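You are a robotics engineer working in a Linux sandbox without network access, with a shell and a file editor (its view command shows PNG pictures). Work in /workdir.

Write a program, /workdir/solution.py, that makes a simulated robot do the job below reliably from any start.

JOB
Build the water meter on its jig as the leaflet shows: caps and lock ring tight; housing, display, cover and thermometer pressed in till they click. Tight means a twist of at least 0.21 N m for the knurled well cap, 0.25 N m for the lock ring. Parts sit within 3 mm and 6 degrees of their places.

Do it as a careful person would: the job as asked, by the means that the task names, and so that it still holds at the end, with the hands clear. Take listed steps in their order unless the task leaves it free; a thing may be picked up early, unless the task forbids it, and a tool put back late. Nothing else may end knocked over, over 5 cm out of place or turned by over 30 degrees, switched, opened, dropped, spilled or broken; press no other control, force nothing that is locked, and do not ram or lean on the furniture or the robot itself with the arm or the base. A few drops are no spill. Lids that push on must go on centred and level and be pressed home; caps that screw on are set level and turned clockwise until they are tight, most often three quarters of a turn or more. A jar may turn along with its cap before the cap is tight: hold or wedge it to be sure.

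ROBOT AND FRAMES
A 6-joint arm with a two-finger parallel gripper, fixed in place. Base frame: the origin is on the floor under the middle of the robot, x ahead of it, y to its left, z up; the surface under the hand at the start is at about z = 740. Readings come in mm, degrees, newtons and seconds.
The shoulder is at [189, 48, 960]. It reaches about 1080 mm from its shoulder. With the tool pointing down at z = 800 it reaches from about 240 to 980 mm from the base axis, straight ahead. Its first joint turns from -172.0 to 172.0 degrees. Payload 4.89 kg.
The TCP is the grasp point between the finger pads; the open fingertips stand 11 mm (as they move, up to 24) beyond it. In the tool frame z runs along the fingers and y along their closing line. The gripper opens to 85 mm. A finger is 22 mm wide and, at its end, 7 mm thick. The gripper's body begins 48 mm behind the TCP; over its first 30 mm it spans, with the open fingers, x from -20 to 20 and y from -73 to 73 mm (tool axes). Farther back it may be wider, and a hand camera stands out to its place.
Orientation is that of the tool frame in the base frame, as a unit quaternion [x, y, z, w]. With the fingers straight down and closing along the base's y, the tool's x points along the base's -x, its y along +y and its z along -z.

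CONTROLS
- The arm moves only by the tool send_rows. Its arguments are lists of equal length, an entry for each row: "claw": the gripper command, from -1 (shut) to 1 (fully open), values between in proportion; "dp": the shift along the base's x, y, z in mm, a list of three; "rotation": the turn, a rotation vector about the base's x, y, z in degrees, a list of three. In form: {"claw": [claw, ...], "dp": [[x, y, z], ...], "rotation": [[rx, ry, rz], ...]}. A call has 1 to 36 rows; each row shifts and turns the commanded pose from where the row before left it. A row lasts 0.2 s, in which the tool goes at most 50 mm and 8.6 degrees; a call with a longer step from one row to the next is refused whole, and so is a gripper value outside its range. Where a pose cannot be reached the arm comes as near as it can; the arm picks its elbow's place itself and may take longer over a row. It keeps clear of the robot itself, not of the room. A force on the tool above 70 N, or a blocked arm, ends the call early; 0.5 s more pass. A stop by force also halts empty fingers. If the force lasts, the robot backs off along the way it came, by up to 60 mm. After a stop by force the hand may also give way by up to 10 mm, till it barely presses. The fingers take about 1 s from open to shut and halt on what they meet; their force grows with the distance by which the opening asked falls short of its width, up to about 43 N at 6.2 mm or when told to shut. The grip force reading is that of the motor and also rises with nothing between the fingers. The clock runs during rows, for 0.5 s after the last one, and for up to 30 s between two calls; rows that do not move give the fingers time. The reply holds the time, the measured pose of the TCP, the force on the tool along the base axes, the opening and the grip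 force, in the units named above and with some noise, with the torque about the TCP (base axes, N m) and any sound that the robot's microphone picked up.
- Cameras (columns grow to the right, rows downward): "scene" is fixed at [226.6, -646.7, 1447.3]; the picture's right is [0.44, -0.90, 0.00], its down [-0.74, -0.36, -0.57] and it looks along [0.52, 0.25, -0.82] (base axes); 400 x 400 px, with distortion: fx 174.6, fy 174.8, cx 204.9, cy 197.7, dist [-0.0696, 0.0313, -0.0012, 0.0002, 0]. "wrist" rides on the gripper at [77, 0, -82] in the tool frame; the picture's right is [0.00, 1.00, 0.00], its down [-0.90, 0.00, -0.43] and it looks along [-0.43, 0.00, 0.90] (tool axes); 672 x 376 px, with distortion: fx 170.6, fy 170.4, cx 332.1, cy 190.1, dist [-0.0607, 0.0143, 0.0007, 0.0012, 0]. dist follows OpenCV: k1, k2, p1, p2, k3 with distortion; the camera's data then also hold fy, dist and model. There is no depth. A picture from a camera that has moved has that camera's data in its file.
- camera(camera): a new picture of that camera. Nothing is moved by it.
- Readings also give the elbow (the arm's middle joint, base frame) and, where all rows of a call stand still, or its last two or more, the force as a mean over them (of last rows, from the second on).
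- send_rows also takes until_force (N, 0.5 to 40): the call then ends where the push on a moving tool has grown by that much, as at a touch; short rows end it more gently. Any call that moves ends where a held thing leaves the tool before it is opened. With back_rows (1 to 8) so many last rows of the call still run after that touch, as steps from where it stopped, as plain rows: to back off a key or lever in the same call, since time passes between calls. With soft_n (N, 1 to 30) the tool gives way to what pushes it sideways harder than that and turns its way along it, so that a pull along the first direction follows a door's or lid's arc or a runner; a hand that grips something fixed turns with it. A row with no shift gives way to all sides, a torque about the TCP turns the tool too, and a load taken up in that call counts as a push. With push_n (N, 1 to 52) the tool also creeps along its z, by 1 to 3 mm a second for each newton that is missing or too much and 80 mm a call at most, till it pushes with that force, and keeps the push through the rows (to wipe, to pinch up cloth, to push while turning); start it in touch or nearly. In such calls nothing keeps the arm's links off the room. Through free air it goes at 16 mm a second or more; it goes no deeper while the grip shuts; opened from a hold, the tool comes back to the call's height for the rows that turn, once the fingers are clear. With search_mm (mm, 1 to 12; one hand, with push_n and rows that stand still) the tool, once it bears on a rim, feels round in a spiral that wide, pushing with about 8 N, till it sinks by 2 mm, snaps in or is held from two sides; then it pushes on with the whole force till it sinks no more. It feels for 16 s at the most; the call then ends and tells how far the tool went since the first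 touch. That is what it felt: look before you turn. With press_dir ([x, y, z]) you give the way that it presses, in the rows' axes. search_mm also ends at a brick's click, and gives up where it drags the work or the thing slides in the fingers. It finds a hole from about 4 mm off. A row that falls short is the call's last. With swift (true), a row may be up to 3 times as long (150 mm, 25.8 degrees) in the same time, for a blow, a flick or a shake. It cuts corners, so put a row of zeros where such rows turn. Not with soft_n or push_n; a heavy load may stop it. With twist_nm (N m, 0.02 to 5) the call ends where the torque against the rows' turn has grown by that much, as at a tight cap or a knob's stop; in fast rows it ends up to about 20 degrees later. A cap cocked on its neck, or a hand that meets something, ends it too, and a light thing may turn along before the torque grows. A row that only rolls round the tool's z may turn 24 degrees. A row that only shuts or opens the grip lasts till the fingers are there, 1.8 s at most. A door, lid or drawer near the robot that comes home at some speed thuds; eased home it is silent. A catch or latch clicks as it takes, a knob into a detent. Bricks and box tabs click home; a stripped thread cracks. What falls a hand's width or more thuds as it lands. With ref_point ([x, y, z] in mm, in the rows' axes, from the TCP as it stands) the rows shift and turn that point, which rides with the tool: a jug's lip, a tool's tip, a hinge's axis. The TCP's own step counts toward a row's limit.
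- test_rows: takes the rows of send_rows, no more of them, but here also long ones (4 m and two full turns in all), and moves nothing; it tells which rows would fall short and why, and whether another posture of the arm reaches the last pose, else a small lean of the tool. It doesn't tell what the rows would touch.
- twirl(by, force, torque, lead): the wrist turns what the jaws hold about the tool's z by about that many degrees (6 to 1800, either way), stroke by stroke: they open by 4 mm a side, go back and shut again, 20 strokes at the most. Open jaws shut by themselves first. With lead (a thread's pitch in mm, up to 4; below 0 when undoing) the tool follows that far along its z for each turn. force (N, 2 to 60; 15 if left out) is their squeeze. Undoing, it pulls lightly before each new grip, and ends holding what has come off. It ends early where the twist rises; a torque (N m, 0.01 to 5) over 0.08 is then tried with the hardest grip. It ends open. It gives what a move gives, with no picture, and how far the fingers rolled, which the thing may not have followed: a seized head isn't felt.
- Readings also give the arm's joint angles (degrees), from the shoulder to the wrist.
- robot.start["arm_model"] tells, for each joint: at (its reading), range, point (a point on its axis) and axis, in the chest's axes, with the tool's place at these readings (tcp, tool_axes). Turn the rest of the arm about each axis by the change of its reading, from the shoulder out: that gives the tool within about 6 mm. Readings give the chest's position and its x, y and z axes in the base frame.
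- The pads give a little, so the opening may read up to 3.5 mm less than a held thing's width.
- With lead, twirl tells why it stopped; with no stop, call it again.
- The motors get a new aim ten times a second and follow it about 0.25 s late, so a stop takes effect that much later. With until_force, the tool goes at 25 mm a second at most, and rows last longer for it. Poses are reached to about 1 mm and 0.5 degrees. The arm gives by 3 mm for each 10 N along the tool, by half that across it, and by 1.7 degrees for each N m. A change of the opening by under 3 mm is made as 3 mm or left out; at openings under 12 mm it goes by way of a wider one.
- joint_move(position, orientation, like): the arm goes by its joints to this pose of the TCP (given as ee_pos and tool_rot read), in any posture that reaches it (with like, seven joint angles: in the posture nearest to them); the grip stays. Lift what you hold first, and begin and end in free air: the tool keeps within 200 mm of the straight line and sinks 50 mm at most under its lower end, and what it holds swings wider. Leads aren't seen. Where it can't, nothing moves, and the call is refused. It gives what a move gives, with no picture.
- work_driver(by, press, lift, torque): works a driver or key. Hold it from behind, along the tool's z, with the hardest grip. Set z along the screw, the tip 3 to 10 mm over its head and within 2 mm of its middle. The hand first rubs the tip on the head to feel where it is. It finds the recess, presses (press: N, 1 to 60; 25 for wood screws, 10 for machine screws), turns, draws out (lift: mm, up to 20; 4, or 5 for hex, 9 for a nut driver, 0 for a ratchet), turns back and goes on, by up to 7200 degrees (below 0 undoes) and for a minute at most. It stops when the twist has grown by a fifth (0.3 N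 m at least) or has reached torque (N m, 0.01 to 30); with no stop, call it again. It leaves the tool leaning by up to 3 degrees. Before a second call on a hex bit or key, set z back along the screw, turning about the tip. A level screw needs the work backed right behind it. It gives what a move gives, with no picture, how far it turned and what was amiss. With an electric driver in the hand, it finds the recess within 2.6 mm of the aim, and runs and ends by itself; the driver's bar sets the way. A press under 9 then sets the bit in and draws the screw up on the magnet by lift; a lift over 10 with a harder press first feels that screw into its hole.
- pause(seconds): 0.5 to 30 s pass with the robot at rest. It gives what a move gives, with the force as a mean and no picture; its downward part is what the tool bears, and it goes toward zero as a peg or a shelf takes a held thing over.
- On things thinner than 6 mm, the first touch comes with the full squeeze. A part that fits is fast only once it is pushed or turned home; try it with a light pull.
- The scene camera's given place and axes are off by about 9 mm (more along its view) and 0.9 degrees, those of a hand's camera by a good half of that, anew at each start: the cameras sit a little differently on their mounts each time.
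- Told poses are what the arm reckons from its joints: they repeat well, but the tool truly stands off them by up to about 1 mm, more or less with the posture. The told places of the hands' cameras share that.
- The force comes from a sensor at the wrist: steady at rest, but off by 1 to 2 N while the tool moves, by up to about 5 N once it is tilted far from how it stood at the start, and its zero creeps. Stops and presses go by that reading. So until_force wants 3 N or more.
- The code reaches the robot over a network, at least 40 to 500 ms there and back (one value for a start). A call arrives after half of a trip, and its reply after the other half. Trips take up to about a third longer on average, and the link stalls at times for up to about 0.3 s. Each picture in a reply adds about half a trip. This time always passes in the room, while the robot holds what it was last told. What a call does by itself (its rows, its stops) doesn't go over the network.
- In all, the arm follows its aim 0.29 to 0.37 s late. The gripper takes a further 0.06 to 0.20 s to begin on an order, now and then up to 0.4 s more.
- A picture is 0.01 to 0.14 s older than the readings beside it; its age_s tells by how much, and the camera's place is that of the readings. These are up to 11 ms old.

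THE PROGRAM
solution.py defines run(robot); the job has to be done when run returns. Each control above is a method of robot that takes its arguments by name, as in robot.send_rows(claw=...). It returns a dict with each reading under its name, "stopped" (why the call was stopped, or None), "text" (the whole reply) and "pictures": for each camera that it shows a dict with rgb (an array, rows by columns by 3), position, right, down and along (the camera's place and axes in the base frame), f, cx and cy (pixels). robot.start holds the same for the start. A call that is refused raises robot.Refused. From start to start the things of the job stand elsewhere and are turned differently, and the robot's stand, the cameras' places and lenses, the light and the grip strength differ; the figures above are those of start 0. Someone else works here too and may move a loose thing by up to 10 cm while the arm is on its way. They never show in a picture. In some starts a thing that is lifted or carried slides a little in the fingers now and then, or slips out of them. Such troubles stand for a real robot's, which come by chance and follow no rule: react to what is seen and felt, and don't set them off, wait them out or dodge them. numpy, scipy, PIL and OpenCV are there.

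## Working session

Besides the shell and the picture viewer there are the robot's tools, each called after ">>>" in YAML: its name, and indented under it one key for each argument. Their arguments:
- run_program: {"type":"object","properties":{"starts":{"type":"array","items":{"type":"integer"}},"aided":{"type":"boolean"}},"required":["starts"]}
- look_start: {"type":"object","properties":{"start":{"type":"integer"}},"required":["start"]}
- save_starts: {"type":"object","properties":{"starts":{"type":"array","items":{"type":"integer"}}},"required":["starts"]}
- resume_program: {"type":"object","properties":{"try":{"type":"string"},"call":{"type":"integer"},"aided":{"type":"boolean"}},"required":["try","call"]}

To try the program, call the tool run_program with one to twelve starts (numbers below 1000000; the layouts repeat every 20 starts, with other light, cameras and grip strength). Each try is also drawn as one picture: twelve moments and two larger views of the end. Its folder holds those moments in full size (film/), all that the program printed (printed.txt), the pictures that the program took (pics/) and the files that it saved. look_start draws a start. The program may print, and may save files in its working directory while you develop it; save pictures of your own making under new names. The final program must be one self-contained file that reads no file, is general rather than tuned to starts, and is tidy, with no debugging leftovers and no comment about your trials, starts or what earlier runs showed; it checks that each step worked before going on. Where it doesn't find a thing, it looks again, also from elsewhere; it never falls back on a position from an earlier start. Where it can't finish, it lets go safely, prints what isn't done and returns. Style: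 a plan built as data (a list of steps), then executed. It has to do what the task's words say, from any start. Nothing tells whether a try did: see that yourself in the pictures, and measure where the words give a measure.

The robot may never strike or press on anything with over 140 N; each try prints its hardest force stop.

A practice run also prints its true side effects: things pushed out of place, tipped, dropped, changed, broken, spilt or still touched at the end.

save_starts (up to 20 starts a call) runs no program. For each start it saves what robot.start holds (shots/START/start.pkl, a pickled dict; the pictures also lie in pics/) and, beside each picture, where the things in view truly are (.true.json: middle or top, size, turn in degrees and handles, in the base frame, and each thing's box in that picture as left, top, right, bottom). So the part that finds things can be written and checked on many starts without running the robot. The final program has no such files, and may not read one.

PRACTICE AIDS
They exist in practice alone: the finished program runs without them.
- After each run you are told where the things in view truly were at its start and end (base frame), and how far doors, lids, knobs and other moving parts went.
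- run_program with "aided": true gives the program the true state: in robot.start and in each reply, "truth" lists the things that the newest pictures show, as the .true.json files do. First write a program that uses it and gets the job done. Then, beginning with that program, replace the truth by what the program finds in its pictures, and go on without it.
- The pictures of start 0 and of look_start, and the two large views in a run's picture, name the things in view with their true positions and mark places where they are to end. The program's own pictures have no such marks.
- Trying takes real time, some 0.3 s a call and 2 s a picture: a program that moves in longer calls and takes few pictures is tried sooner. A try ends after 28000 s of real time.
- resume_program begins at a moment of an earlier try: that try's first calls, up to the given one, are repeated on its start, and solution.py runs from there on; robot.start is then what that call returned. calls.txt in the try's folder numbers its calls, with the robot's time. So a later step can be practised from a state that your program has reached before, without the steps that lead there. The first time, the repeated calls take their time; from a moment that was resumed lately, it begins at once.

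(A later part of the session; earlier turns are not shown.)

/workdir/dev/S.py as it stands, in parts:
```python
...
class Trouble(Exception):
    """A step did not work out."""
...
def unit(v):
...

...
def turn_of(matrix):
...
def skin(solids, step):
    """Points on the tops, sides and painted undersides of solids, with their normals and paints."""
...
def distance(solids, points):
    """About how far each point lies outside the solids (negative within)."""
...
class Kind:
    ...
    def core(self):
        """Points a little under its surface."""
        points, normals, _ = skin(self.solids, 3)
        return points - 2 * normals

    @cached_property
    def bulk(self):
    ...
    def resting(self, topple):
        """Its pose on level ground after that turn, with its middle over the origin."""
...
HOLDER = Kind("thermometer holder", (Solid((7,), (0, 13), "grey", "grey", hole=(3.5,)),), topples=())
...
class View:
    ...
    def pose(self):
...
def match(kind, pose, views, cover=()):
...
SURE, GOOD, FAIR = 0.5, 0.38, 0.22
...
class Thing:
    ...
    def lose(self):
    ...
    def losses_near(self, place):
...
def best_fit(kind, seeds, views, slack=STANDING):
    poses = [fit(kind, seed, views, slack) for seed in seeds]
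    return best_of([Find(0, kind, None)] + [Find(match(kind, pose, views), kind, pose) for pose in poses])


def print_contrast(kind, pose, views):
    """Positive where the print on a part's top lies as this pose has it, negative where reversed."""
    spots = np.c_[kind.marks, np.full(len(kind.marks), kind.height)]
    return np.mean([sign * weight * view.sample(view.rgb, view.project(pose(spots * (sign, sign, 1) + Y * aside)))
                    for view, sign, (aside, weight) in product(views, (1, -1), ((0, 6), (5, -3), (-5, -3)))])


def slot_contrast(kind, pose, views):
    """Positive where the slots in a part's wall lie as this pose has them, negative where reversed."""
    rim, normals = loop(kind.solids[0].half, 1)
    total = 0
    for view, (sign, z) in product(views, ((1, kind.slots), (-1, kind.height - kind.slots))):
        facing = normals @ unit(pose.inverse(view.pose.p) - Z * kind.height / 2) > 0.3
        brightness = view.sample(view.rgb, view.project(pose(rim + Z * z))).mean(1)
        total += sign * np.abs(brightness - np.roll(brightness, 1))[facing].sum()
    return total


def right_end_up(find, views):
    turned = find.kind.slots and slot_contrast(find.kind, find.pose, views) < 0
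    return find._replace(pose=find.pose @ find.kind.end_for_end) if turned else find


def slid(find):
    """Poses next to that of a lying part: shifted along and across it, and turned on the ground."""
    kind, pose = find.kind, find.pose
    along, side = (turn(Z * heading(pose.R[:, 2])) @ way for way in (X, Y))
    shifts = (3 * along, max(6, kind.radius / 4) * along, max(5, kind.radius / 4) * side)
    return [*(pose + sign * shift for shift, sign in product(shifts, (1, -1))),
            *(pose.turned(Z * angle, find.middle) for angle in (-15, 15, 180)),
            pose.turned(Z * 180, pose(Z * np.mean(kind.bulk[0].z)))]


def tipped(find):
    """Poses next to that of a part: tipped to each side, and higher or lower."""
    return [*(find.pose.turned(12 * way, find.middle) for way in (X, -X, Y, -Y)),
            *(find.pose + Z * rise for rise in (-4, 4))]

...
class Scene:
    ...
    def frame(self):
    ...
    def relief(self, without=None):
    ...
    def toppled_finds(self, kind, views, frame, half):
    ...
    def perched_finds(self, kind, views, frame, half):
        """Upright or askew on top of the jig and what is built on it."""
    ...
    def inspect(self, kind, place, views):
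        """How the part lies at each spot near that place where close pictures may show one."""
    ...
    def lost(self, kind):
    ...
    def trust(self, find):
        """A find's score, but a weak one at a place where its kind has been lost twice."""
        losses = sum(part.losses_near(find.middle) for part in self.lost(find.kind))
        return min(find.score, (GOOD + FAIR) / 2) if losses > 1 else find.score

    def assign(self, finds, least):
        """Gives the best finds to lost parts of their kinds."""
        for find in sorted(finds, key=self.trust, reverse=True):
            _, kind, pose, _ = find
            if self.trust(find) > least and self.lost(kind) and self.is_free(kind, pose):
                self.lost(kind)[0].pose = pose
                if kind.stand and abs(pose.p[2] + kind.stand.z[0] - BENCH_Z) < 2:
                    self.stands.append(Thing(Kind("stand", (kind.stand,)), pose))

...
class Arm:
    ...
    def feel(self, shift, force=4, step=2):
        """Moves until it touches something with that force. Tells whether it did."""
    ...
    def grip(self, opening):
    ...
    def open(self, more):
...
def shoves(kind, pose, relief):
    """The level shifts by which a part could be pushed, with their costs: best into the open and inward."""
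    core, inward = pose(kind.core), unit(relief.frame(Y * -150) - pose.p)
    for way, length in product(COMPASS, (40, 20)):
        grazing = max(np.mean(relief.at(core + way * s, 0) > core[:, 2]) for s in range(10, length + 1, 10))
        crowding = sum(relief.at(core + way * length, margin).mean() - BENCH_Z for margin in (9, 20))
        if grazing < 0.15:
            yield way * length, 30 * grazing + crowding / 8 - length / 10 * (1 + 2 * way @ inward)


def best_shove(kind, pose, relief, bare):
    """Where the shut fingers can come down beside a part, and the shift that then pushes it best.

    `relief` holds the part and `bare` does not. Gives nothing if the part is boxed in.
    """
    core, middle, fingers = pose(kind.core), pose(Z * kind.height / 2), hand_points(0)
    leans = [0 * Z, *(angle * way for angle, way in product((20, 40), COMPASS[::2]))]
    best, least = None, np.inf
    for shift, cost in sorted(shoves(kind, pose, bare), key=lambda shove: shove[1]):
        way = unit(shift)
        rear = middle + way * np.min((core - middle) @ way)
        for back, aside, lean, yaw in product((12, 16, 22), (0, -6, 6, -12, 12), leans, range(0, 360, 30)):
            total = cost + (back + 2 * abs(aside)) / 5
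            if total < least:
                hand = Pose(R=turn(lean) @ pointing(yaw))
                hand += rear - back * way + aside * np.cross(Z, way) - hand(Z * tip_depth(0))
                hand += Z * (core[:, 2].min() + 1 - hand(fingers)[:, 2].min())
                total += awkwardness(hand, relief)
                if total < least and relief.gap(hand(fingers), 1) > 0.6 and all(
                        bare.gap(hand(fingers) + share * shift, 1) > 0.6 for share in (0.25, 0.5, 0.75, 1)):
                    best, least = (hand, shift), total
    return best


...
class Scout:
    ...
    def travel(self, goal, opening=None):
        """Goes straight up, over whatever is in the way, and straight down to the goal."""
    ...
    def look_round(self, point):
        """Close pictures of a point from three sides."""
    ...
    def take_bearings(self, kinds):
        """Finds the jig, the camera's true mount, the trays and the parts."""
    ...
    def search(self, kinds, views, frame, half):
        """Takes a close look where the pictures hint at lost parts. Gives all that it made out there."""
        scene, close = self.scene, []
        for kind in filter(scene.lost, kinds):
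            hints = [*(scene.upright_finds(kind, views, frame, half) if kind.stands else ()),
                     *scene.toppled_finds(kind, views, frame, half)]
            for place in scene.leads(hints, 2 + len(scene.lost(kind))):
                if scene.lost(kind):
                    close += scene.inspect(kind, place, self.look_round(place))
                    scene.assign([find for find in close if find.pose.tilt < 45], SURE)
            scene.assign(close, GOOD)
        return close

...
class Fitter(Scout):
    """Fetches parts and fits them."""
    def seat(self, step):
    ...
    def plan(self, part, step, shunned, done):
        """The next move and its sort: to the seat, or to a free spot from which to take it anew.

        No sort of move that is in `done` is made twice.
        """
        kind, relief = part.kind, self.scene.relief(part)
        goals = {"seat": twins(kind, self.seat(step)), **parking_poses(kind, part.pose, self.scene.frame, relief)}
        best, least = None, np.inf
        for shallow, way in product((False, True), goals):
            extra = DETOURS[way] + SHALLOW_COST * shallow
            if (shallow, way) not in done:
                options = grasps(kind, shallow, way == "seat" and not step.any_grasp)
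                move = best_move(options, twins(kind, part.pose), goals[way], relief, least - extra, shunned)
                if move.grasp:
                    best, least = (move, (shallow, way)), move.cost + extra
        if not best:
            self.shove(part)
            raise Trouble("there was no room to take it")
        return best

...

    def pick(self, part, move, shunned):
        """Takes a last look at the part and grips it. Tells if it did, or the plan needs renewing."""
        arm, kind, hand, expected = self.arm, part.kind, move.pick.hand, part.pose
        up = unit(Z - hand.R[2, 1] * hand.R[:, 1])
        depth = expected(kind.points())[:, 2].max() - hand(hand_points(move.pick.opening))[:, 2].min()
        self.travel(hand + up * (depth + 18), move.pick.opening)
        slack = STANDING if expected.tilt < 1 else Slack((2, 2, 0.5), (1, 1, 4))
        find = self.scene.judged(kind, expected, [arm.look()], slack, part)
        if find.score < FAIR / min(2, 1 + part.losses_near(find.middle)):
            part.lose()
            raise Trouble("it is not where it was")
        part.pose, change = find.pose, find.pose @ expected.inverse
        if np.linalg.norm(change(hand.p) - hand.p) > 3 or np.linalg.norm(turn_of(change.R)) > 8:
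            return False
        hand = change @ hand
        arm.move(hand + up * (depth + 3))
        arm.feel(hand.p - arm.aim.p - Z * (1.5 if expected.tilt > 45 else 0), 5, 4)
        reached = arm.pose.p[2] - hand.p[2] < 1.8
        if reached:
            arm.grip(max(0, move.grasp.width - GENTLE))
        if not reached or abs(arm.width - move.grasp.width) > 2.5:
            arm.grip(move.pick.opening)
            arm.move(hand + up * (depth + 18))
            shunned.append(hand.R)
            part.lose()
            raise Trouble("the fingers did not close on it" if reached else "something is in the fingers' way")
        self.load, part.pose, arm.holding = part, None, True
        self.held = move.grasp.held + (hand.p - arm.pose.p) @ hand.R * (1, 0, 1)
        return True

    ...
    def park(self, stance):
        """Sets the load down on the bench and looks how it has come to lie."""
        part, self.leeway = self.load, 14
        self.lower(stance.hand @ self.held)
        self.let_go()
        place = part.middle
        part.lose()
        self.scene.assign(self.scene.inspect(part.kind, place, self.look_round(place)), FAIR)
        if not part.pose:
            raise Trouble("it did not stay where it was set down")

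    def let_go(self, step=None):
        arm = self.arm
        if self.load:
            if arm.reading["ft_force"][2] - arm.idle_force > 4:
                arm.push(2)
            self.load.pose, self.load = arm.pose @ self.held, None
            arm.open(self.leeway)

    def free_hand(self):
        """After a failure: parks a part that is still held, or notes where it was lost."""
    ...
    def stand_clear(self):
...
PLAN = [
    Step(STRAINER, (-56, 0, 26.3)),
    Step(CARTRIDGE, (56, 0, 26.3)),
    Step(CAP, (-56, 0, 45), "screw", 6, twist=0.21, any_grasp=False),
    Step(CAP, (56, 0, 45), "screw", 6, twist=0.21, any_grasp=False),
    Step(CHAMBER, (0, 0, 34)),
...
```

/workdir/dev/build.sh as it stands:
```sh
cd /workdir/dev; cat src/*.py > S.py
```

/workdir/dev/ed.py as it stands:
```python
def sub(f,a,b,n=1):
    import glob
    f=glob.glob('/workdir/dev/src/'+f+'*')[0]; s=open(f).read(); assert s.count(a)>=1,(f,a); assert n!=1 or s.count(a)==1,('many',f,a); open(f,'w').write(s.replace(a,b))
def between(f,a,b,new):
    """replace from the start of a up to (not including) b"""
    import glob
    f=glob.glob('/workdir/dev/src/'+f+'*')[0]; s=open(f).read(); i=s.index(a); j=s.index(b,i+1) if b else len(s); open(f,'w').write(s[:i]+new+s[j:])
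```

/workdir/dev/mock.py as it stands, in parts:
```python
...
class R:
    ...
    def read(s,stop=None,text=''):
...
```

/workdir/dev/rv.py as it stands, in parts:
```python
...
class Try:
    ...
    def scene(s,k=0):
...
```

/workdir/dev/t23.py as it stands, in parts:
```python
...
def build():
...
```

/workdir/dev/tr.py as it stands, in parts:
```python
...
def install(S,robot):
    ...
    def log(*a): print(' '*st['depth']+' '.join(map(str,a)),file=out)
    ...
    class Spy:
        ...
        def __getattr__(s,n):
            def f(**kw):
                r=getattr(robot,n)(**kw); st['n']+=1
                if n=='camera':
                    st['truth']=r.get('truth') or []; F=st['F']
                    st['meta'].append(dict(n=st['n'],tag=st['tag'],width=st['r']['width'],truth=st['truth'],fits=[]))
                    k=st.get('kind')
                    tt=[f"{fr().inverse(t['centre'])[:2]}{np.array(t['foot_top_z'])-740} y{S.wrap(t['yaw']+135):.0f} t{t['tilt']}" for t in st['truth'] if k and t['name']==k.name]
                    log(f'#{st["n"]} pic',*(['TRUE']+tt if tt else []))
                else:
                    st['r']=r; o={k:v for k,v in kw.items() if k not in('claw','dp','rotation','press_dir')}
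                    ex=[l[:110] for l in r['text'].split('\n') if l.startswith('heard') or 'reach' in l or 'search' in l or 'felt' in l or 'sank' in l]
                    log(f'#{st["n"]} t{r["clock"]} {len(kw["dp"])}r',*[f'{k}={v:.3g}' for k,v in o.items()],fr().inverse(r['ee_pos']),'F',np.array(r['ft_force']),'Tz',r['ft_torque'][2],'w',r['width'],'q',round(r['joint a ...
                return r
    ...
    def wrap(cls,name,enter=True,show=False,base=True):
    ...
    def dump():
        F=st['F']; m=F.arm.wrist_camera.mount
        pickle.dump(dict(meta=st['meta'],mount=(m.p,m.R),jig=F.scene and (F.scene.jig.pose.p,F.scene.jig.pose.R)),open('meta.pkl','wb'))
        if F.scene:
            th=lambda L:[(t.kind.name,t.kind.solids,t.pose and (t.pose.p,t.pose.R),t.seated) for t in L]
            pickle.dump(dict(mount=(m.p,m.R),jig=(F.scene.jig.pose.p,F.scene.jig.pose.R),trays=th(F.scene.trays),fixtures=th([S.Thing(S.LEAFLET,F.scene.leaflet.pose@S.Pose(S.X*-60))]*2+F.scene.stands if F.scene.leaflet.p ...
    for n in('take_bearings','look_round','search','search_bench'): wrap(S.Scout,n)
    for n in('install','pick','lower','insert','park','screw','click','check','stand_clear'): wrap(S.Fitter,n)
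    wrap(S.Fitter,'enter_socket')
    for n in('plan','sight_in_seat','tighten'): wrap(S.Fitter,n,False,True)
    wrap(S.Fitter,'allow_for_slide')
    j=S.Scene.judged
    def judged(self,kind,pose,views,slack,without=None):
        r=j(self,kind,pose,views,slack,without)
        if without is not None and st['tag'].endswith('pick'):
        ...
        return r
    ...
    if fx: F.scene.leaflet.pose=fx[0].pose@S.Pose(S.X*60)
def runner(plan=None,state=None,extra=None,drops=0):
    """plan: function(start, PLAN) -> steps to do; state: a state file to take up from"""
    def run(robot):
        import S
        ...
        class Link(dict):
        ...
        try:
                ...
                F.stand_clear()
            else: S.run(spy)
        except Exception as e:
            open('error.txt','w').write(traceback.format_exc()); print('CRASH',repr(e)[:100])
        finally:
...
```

```bash
cd /workdir/dev; python3 - <<'E'
from ed import *
sub('f_','''    core, inward = pose(kind.core), unit(relief.frame(Y * -150) - pose.p)
''','''    core, inward = pose(kind.core), unit(relief.frame(Y * -150) - pose.p)
    core = core[core[:, 2] <= np.median(core[:, 2])]
''')
between('g_','        if not best:\n            self.shove','    def pick(','''        return best

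    def fetch(self, part, step, shunned):
        """Takes the part in a grasp that suits its seat. Gives the move that is planned for it."""
        done = []
        for _ in range(8):
            move, shallow, way = self.plan(part, step, shunned, done)
            if not move:
                self.shove(part)
            elif self.pick(part, move, shunned):
                if way == "seat":
                    return move
                self.park(move.place)
                done += [(False, way), (shallow, way)]
        raise Trouble("no grasp suits its seat")

    def shove(self, part):
        """Pushes a part that there is no room to take gently toward the open."""
        arm = self.arm
        hand, shift = best_shove(part.kind, part.pose, self.scene.relief(), self.scene.relief(part))
        if not hand:
            part.lose()
            raise Trouble("there is no room to take it")
        self.travel(hand + Z * 30, 0)
        arm.grip(0)
        if not arm.feel(-Z * 30, 5, 4):
            arm.feel(shift, 8, 4)
            part.pose += 0.8 * (arm.pose.p - hand.p)
            arm.move(arm.aim - 3 * unit(shift))
        self.look_again(part)

    def look_again(self, part):
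        """Looks how a part that was just moved has come to lie."""
        place = part.middle
        part.lose()
        self.scene.assign(self.scene.inspect(part.kind, place, self.look_round(place)), FAIR)
        if not part.pose:
            raise Trouble("it did not stay where it was put")

''')
sub('g_','''        best, least = None, np.inf
        for shallow, way''','''        best, least = (None, None, None), np.inf
        for shallow, way''')
sub('g_','(move, (shallow, way)), move.cost + extra','(move, shallow, way), move.cost + extra')
sub('f_','''    best, least = None, np.inf
    for shift, cost''','''    best, least = (None, None), np.inf
    for shift, cost''')
sub('f_','does not. Gives nothing if the part is boxed in.','does not. Both are None if the part is boxed in.')
between('g_','        place = part.middle\n        part.lose()\n        self.scene.assign(self.scene.inspect(part.kind, place, self.look_round(place)), FAIR)\n        if not part.pose:\n            raise Trouble("it did not stay where it was set down")','    def let_go','''        self.look_again(part)

''')
sub('g_','''                     *scene.toppled_finds(kind, views, frame, half)]
''','''                     *scene.toppled_finds(kind, views, frame, half)]
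            if any(part.lost_at for part in scene.lost(kind)):
                hints += scene.perched_finds(kind, views, scene.frame, (90, 40))
''')
E
grep -n "OutOfReach" src/*.py; awk -v n="#582" '$1==n{f=1} f' /workdir/runs/020_start170/trace.txt | grep -B12 "did not close" | cut -c1-170 | head -30
```

```text
src/a_geometry.py:30:class OutOfReach(Trouble):
src/e_arm.py:99:                raise OutOfReach("it is out of the arm's reach")
src/g_fitter.py:64:        with suppress(OutOfReach):
 plan -> c6.1 g2.0 w29.9 [lean0 yaw-94 +7]->[lean0 yaw-90 +14] False seat
 pick
  #714 t2080.1 2r [-15.5 -19.4 163.4] F [-0.6 -0.2  1.9] Tz 0.0 w 85.1 q -79 
  #715 t2086.2 26r [ 181.4 -145.    85.9] F [-0.2  1.2  0.8] Tz 0.0 w 36.8 q 70 
  #716 t2087.5 2r [ 181.5 -145.1   61.5] F [-0.2  1.1  1. ] Tz 0.0 w 36.8 q 70 
  #717 pic TRUE [ 64.4 -37.8][14. 31.] y-86 t180
  hover <display block 0.22 [ 180.4 -143.8    4. ] y-3 t0.0> moved [ 1.3 -0.3 -0. ] print -0.011
  #718 t2089.1 2r [ 180.7 -143.3   47.2] F [-0.5  1.2  0.6] Tz 0.0 w 36.8 q 70 
  #719 t2090.5 3r until_force=5 [ 180.6 -144.6   38. ] F [-0.5  1.1  0.7] Tz 0.01 w 36.8 q 70 
  #720 t2092.1 3r [ 180.6 -144.6   38. ] F [-0.4  0.9  0.7] Tz 0.01 w 25.6 q 70 
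  #721 t2093.9 3r [ 180.6 -144.6   38.1] F [-0.5  1.   0.8] Tz 0.0 w 36.8 q 70 
  #722 t2095.2 2r [ 180.5 -144.5   61.9] F [-0.7  0.9  0.5] Tz -0.01 w 36.8 q 70 
  !! the fingers did not close on it
--
 plan -> c6.7 g2.0 w29.9 [lean0 yaw86 +7]->[lean0 yaw90 +14] False seat
 pick
  #843 t2568.1 2r [ 48.  -20.2 153.1] F [-0.5 -0.3  1.5] Tz -0.02 w 85.1 q -87 
  #844 t2570.7 9r [ 181.2 -144.8   85.8] F [0.  0.7 1. ] Tz -0.01 w 37.6 q -110 
  #845 t2571.9 2r [ 181.1 -145.3   61.9] F [-0.3  0.4  0.5] Tz -0.02 w 37.6 q -110 
  #846 pic TRUE [ 64.4 -37.8][14. 31.] y-86 t180
  hover <display block 0.26 [ 182.1 -143.3    4. ] y-3 t0.0> moved [ 0.2 -2.1 -0. ] print 0.005
  #847 t2573.5 2r [ 181.4 -143.    47.4] F [-0.3  0.5  0.7] Tz -0.01 w 37.6 q -110 
  #848 t2574.9 3r until_force=5 [ 182.4 -143.3   37.8] F [-0.4  0.6  0.9] Tz -0.01 w 37.6 q -110 
  #849 t2576.5 3r [ 182.5 -143.3   37.9] F [-0.7  0.7  0.8] Tz -0.01 w 25.6 q -111 
  #850 t2578.2 3r [ 182.5 -143.3   37.9] F [-0.6  0.6  0.5] Tz -0.01 w 37.6 q -111 
  #851 t2579.4 2r [ 182.4 -143.3   61.4] F [-0.2  0.6  0.2] Tz -0.03 w 37.6 q -111 
  !! the fingers did not close on it
--
 plan -> c14.1 g2.0 w29.9 [lean0 yaw-93 +7]->[lean0 yaw-90 +14] False seat
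 pick
```

```bash
cd /workdir/dev; python3 - <<'E'
from ed import *
sub('g_','''        """Takes a last look at the part and grips it. Tells if it did, or the plan needs renewing."""
        arm, kind, hand, expected = self.arm, part.kind, move.pick.hand, part.pose
''','''        """Takes a last look at the part and grips it. Tells if it did, or the plan needs renewing.

        If it fails, this turn of the hand stays among the `shunned` ones.
        """
        arm, kind, hand, expected = self.arm, part.kind, move.pick.hand, part.pose
        shunned.append(hand.R)
''')
sub('g_','''turn_of(change.R)) > 8:
            return False
''','''turn_of(change.R)) > 8:
            shunned.pop()
            return False
''')
sub('g_','''            shunned.append(hand.R)
            part.lose()
''','''            part.lose()
''')
sub('g_','''        self.load, part.pose, arm.holding = part, None, True
''','''        shunned.pop()
        self.load, part.pose, arm.holding = part, None, True
''')
sub('g_','''        place = part.middle
        part.lose()
        self.scene.assign(self.scene.inspect(part.kind, place, self.look_round(place)), FAIR)
        if not part.pose:
            raise Trouble("it did not stay where it was put")
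''','''        place, views = part.middle, self.look_round(part.middle)
        part.pose = None
        self.scene.assign(self.scene.inspect(part.kind, place, views), FAIR)
        if not part.pose:
            part.lost_at.append(place)
            raise Trouble("it did not stay where it was put")
''')
between('d_','''        """A find's score, but a weak one''','    def assign','''        """A find's score, but less at a place where its kind has been lost again and again."""
        losses = sum(part.losses_near(find.middle) for part in self.lost(find.kind))
        return find.score * 0.8 ** max(0, losses - 1)

''')
E
sh build.sh; cat t23.py | head -50; sed -n 1,30p t38.py; ls -la *.pkl; ls /tmp/*.txt o*.txt 2>/dev/null | head -30
```

```text
"""close-look test set: triples of look_round pictures with a loose part near their focus"""
from t16 import *
import os,time
def build():
    C=[]
    for d in sorted(glob.glob('/workdir/runs/01[5-9]_start*')+glob.glob('/workdir/runs/02*_start*')):
        run,s=d.split('/')[-1].split('_start')
        try: t=Try(run,s); sc=t.scene(); assert sc.trays
        except Exception: continue
        ns=[n for n,e in t.meta.items() if e['tag'].endswith(('look_round','flip'))]; seen=set()
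        for i in range(0,len(ns)-2,3):
            g=ns[i:i+3]
            if g[2]-g[0]>12: continue
            V=[json.load(open(t.files[n][:-3]+'json')) for n in g]
            P=np.array([v['position'] for v in V]); focus=P[1]+sc.frame.R@np.array([0,65,0]); 
            for x in truths(t,g):
                k=KN.get(x['name']); key=(x['name'],x['tilt']//20,*np.round(np.array(x['centre'])/8))
                if k and k.holds and np.hypot(*(x['centre']-focus)[:2])<40 and x['foot_top_z'][0]<762 and key not in seen:
                    seen.add(key); C.append((run,s,g,x,focus))
    pickle.dump(C,open('close.pkl','wb')); return C
def case(c):
    run,s,g,x,focus=c; t=Try(run,s); sc=t.scene(); sc.parts=[p for p in sc.parts if p.pose and p.kind.name!=x['name'] and np.linalg.norm(p.middle-x['centre'])>p.kind.radius+6]
    f=Fitter.__new__(Fitter); f.scene=sc; return f,[t.view(n) for n in g],KN[x['name']]
if __name__=='__main__':
    C=build() if 'build' in sys.argv else pickle.load(open('close.pkl','rb')); ims=[]
    for c in C:
        x=c[3]
        if ('odd' in sys.argv)!=(x['tilt']>20): continue
        if len(sys.argv)>2 and not any(a in x['name'] or a=='build' for a in sys.argv[2:]): continue
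        f,V,k=case(c); t0=time.time(); F=[a for a in f.scene.inspect(k,c[4],V) if f.scene.is_free(k,a.pose)]
        if not F: print(c[0],c[1],k.name,'nothing'); continue
        b=best_of(F); d=np.linalg.norm(b.middle-x['centre']); ok=d<4 and abs(b.pose.tilt-x['tilt'])<12
        rival=max([a.score for a in F if np.linalg.norm(a.middle-b.middle)>5 or angle_between(a.pose.R[:,2],b.pose.R[:,2])>30]+[0])
        print(c[0],c[1],f'{k.name[-11:]:11} true t{x["tilt"]:3} -> t{b.pose.tilt:3.0f} d{d:4.1f} s{b.score:.2f} rival {rival:.2f} {time.time()-t0:.1f}s','' if ok else 'BAD',flush=True)
        if not ok or 'odd' in sys.argv:
            size=max(50,2.6*max(k.radius,k.height/2)); ims.append(label(crop(V[1],x['centre'],size,size/170,[(k,b.pose)],up=Z),f'{c[1]} {b.score:.2f}'))
    if ims: dl.save('a.png',dl.grid(ims[:36],9))
"""survey scores at the true places, by kind and ground"""
from t16 import *
import collections
R=collections.defaultdict(list); ims=[]
want=sys.argv[1:]
for d in sorted(glob.glob('/workdir/runs/01[679]_start*')+glob.glob('/workdir/runs/02*_start*')):
    run,s=d.split('/')[-1].split('_start')
    try: t=Try(run,s); sc=t.scene(); assert sc.trays
    except Exception: continue
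    ns=[n for n,e in t.meta.items() if e['tag'].strip()=='take_bearings'][1:14]; V=[t.view(n) for n in ns]; sc.parts=[]
    for x in truths(t,ns):
        k=KN.get(x['name'])
        if not k or not k.holds or x['tilt']>3 or (want and not any(w in k.name for w in want)): continue
        pose=Pose((*x['centre'][:2],x['foot_top_z'][0]),yaw=x['yaw'])
        f=max((sc.judged(k,pose@Pose(yaw=y),V,STANDING) for y in (0,90)[:1+bool(k.period)]),key=lambda f:f.score)
        g='mat' if sc.ground(pose.p)==BENCH_Z else 'white' if sc.frame.inverse(pose.p)[0]>0 else 'dark'
        vv=nearest_views(V,f.middle)
        if not vv: continue
        e,q,c=split(k,f.pose,vv); R[k.name,g].append((f.score,e,c))
        if g=='mat' and want: ims.append(label(crop(vv[0],f.middle,80,80/170,[],up=Z),f'{s} {f.score:.2f}'))
for key in sorted(R):
    a=np.array(R[key]); print(f'{key[0][-12:]:12} {key[1]:5} n{len(a):2} score min {a[:,0].min():.2f} mean {a[:,0].mean():.2f} | edge {a[:,1].min():.2f} {a[:,1].mean():.2f} | colour {a[:,2].min():.2f} {a[:,2].mean():.2f}')
if ims: dl.save('a.png',dl.grid(ims[:27],9))
-rw-r--r-- 1 agent agent    4361 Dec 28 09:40 cal.pkl
-rw-r--r-- 1 agent agent   33819 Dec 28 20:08 close.pkl
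-rw-r--r-- 1 agent agent 1638077 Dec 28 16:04 col.pkl
-rw-r--r-- 1 agent agent    9046 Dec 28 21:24 ph0.pkl
-rw-r--r-- 1 agent agent    9050 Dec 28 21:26 ph1.pkl
-rw-r--r-- 1 agent agent   25446 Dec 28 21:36 tru.pkl
o1.txt
o2.txt
o_after.txt
o_before.txt
o_odd.txt
o_ph0.txt
o_ph1.txt
o_up.txt
```

```bash
cd /workdir/dev; cp o_odd.txt o_odd_old.txt; cp o_up.txt o_up_old.txt; python3 -c "
import t23
C=t23.build(); print(len(C),sum(c[3]['tilt']>20 for c in C))"; (python3 t23.py odd > o_odd.txt 2>&1; cp a.png odd.png) & (sleep 2; python3 t23.py up > o_up.txt 2>&1) & sleep 560; wc -l o_odd.txt o_up.txt o_odd_old.txt o_up_old.txt
```

```text
212 77
   49 o_odd.txt
   33 o_up.txt
   53 o_odd_old.txt
   87 o_up_old.txt
  222 total
```

```bash
cd /workdir/dev; python3 - <<'E'
import re
s=open('tr.py').read()
s=s.replace("def runner(plan=None,state=None,extra=None,drops=0):","class TooLong(Exception): pass\ndef runner(plan=None,state=None,extra=None,drops=0,cap=0):")
s=s.replace("""            else: S.run(spy)
""","""            elif cap:
                F=S.Fitter(spy); st['F']=F; F.take_bearings([s.kind for s in S.PLAN])
                for step in S.PLAN:
                    st['until']=st['r']['clock']+cap
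                    try: F.install(step)
                    except (S.Trouble,TooLong) as e:
                        print('FAILED',step.kind.name,repr(e)); st['until']=1e9; dump(); F.free_hand()
                        if step.kind not in (S.STRAINER,S.CARTRIDGE,S.CAP,S.CELL,S.THERMOMETER,S.MAGNET,S.SHIELD): break
                        F.scene.parts.remove(max((p for p in F.scene.parts if p.kind is step.kind and not p.seated),key=lambda p:len(p.lost_at)))
                st['until']=1e9; F.stand_clear()
            else: S.run(spy)
""")
s=s.replace("""                r=getattr(robot,n)(**kw); st['n']+=1
""","""                if n=='camera' and not st['F'].load and st['r']['clock']>st.get('until',1e9): log('!! TOO LONG'); raise TooLong()
                r=getattr(robot,n)(**kw); st['n']+=1
""")
s=s.replace("wrap(S.Fitter,'enter_socket')","wrap(S.Fitter,'enter_socket'); wrap(S.Fitter,'shove')")
open('tr.py','w').write(s)
E
cat mock.py | head -70; sleep 400; wc -l o_odd.txt o_up.txt
```

```text
"""smoke test: mock.py run start [bearings] -- replays the nearest recorded pictures"""
import sys,os,glob,json,cv2,numpy as np,time
sys.path.insert(0,'/workdir/dev')
import S,tr
from S import *
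d=glob.glob(f'/workdir/runs/{int(sys.argv[1]):03d}_start{sys.argv[2]}')[0]
def pic(f):
    p=json.load(open(f[:-3]+'json')); p['rgb']=cv2.imread(f)[:,:,::-1].copy(); return p
files=sorted(glob.glob(d+'/pics/*_wrist.png')); J=[json.load(open(f[:-3]+'json')) for f in files]
H=[Pose(j['position'],Rotation.from_matrix(np.array([j['right'],j['down'],j['along']]).T).as_matrix())@TOLD_MOUNT.inverse for j in J]
class R:
    class Refused(Exception): pass
    def __init__(s):
        s.pose=H[0]; s.w=85; s.t=0; s.k=0; s.start=s.read(); s.start['pictures']=dict(wrist=pic(files[0]),scene=pic(files[0].replace('wrist','scene')))
    def read(s,stop=None,text=''):
        return {'ee_pos':s.pose.p.tolist(),'tool_rot':Rotation.from_matrix(s.pose.R).as_quat().tolist(),'width':s.w,'joint angles':[0]*6+[float(wrap(Posture(s.pose).swing-yaw_and_lean(s.pose.R)[0]))],'text':text,'stopped':stop,'ft_force':[0,0,0],'ft_torque':[0,0,0.7],'clock':s.t}
    def send_rows(s,claw,dp,rotation,**o):
        assert len(dp)<=36; s.t+=1
        for a,b in zip(dp,rotation):
            assert np.linalg.norm(a)<=50 and np.linalg.norm(b)<=24,(a,b)
            s.pose=Pose(s.pose.p+a,turn(np.array(b))@s.pose.R)
        w=(claw[-1]+1)*42.5
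        if o.get('push_n',0)>17 and o.get('push_n',0)<21: s.pose=s.pose-2*Z
        s.w=w+4 if 0<w<s.w-3 and len(dp)==3 else s.w if w==0 or (len(dp)!=3 and abs(w+4-s.w)<.1) else w
        return s.read('stopped by: touch' if 'until_force' in o or 'twist_nm' in o and np.random.rand()<.3 else None,'heard: snap' if o.get('push_n',0)>20 else '')
    def camera(s,camera):
        k=np.argmin([np.linalg.norm(h.p-s.pose.p)+np.linalg.norm(turn_of(h.R@s.pose.R.T)) +3*abs(i-s.k-1) for i,h in enumerate(H)]); s.k=k
        return dict(s.read(),pictures={'wrist':pic(files[k])})
w=f'/tmp/mock/x_start{sys.argv[2]}'; os.makedirs(w,exist_ok=True); os.chdir(w); os.system('rm -f *')
t0=time.time(); tr.runner(plan=(lambda s,P:[]) if 'bearings' in sys.argv else None,drops=.15*('drops' in sys.argv))(R()); print(sys.argv[1:],round(time.time()-t0),'s', open('error.txt').read()[-1500:] if os.path.exists('error.txt') else '')
  77 o_odd.txt
  69 o_up.txt
 146 total
```

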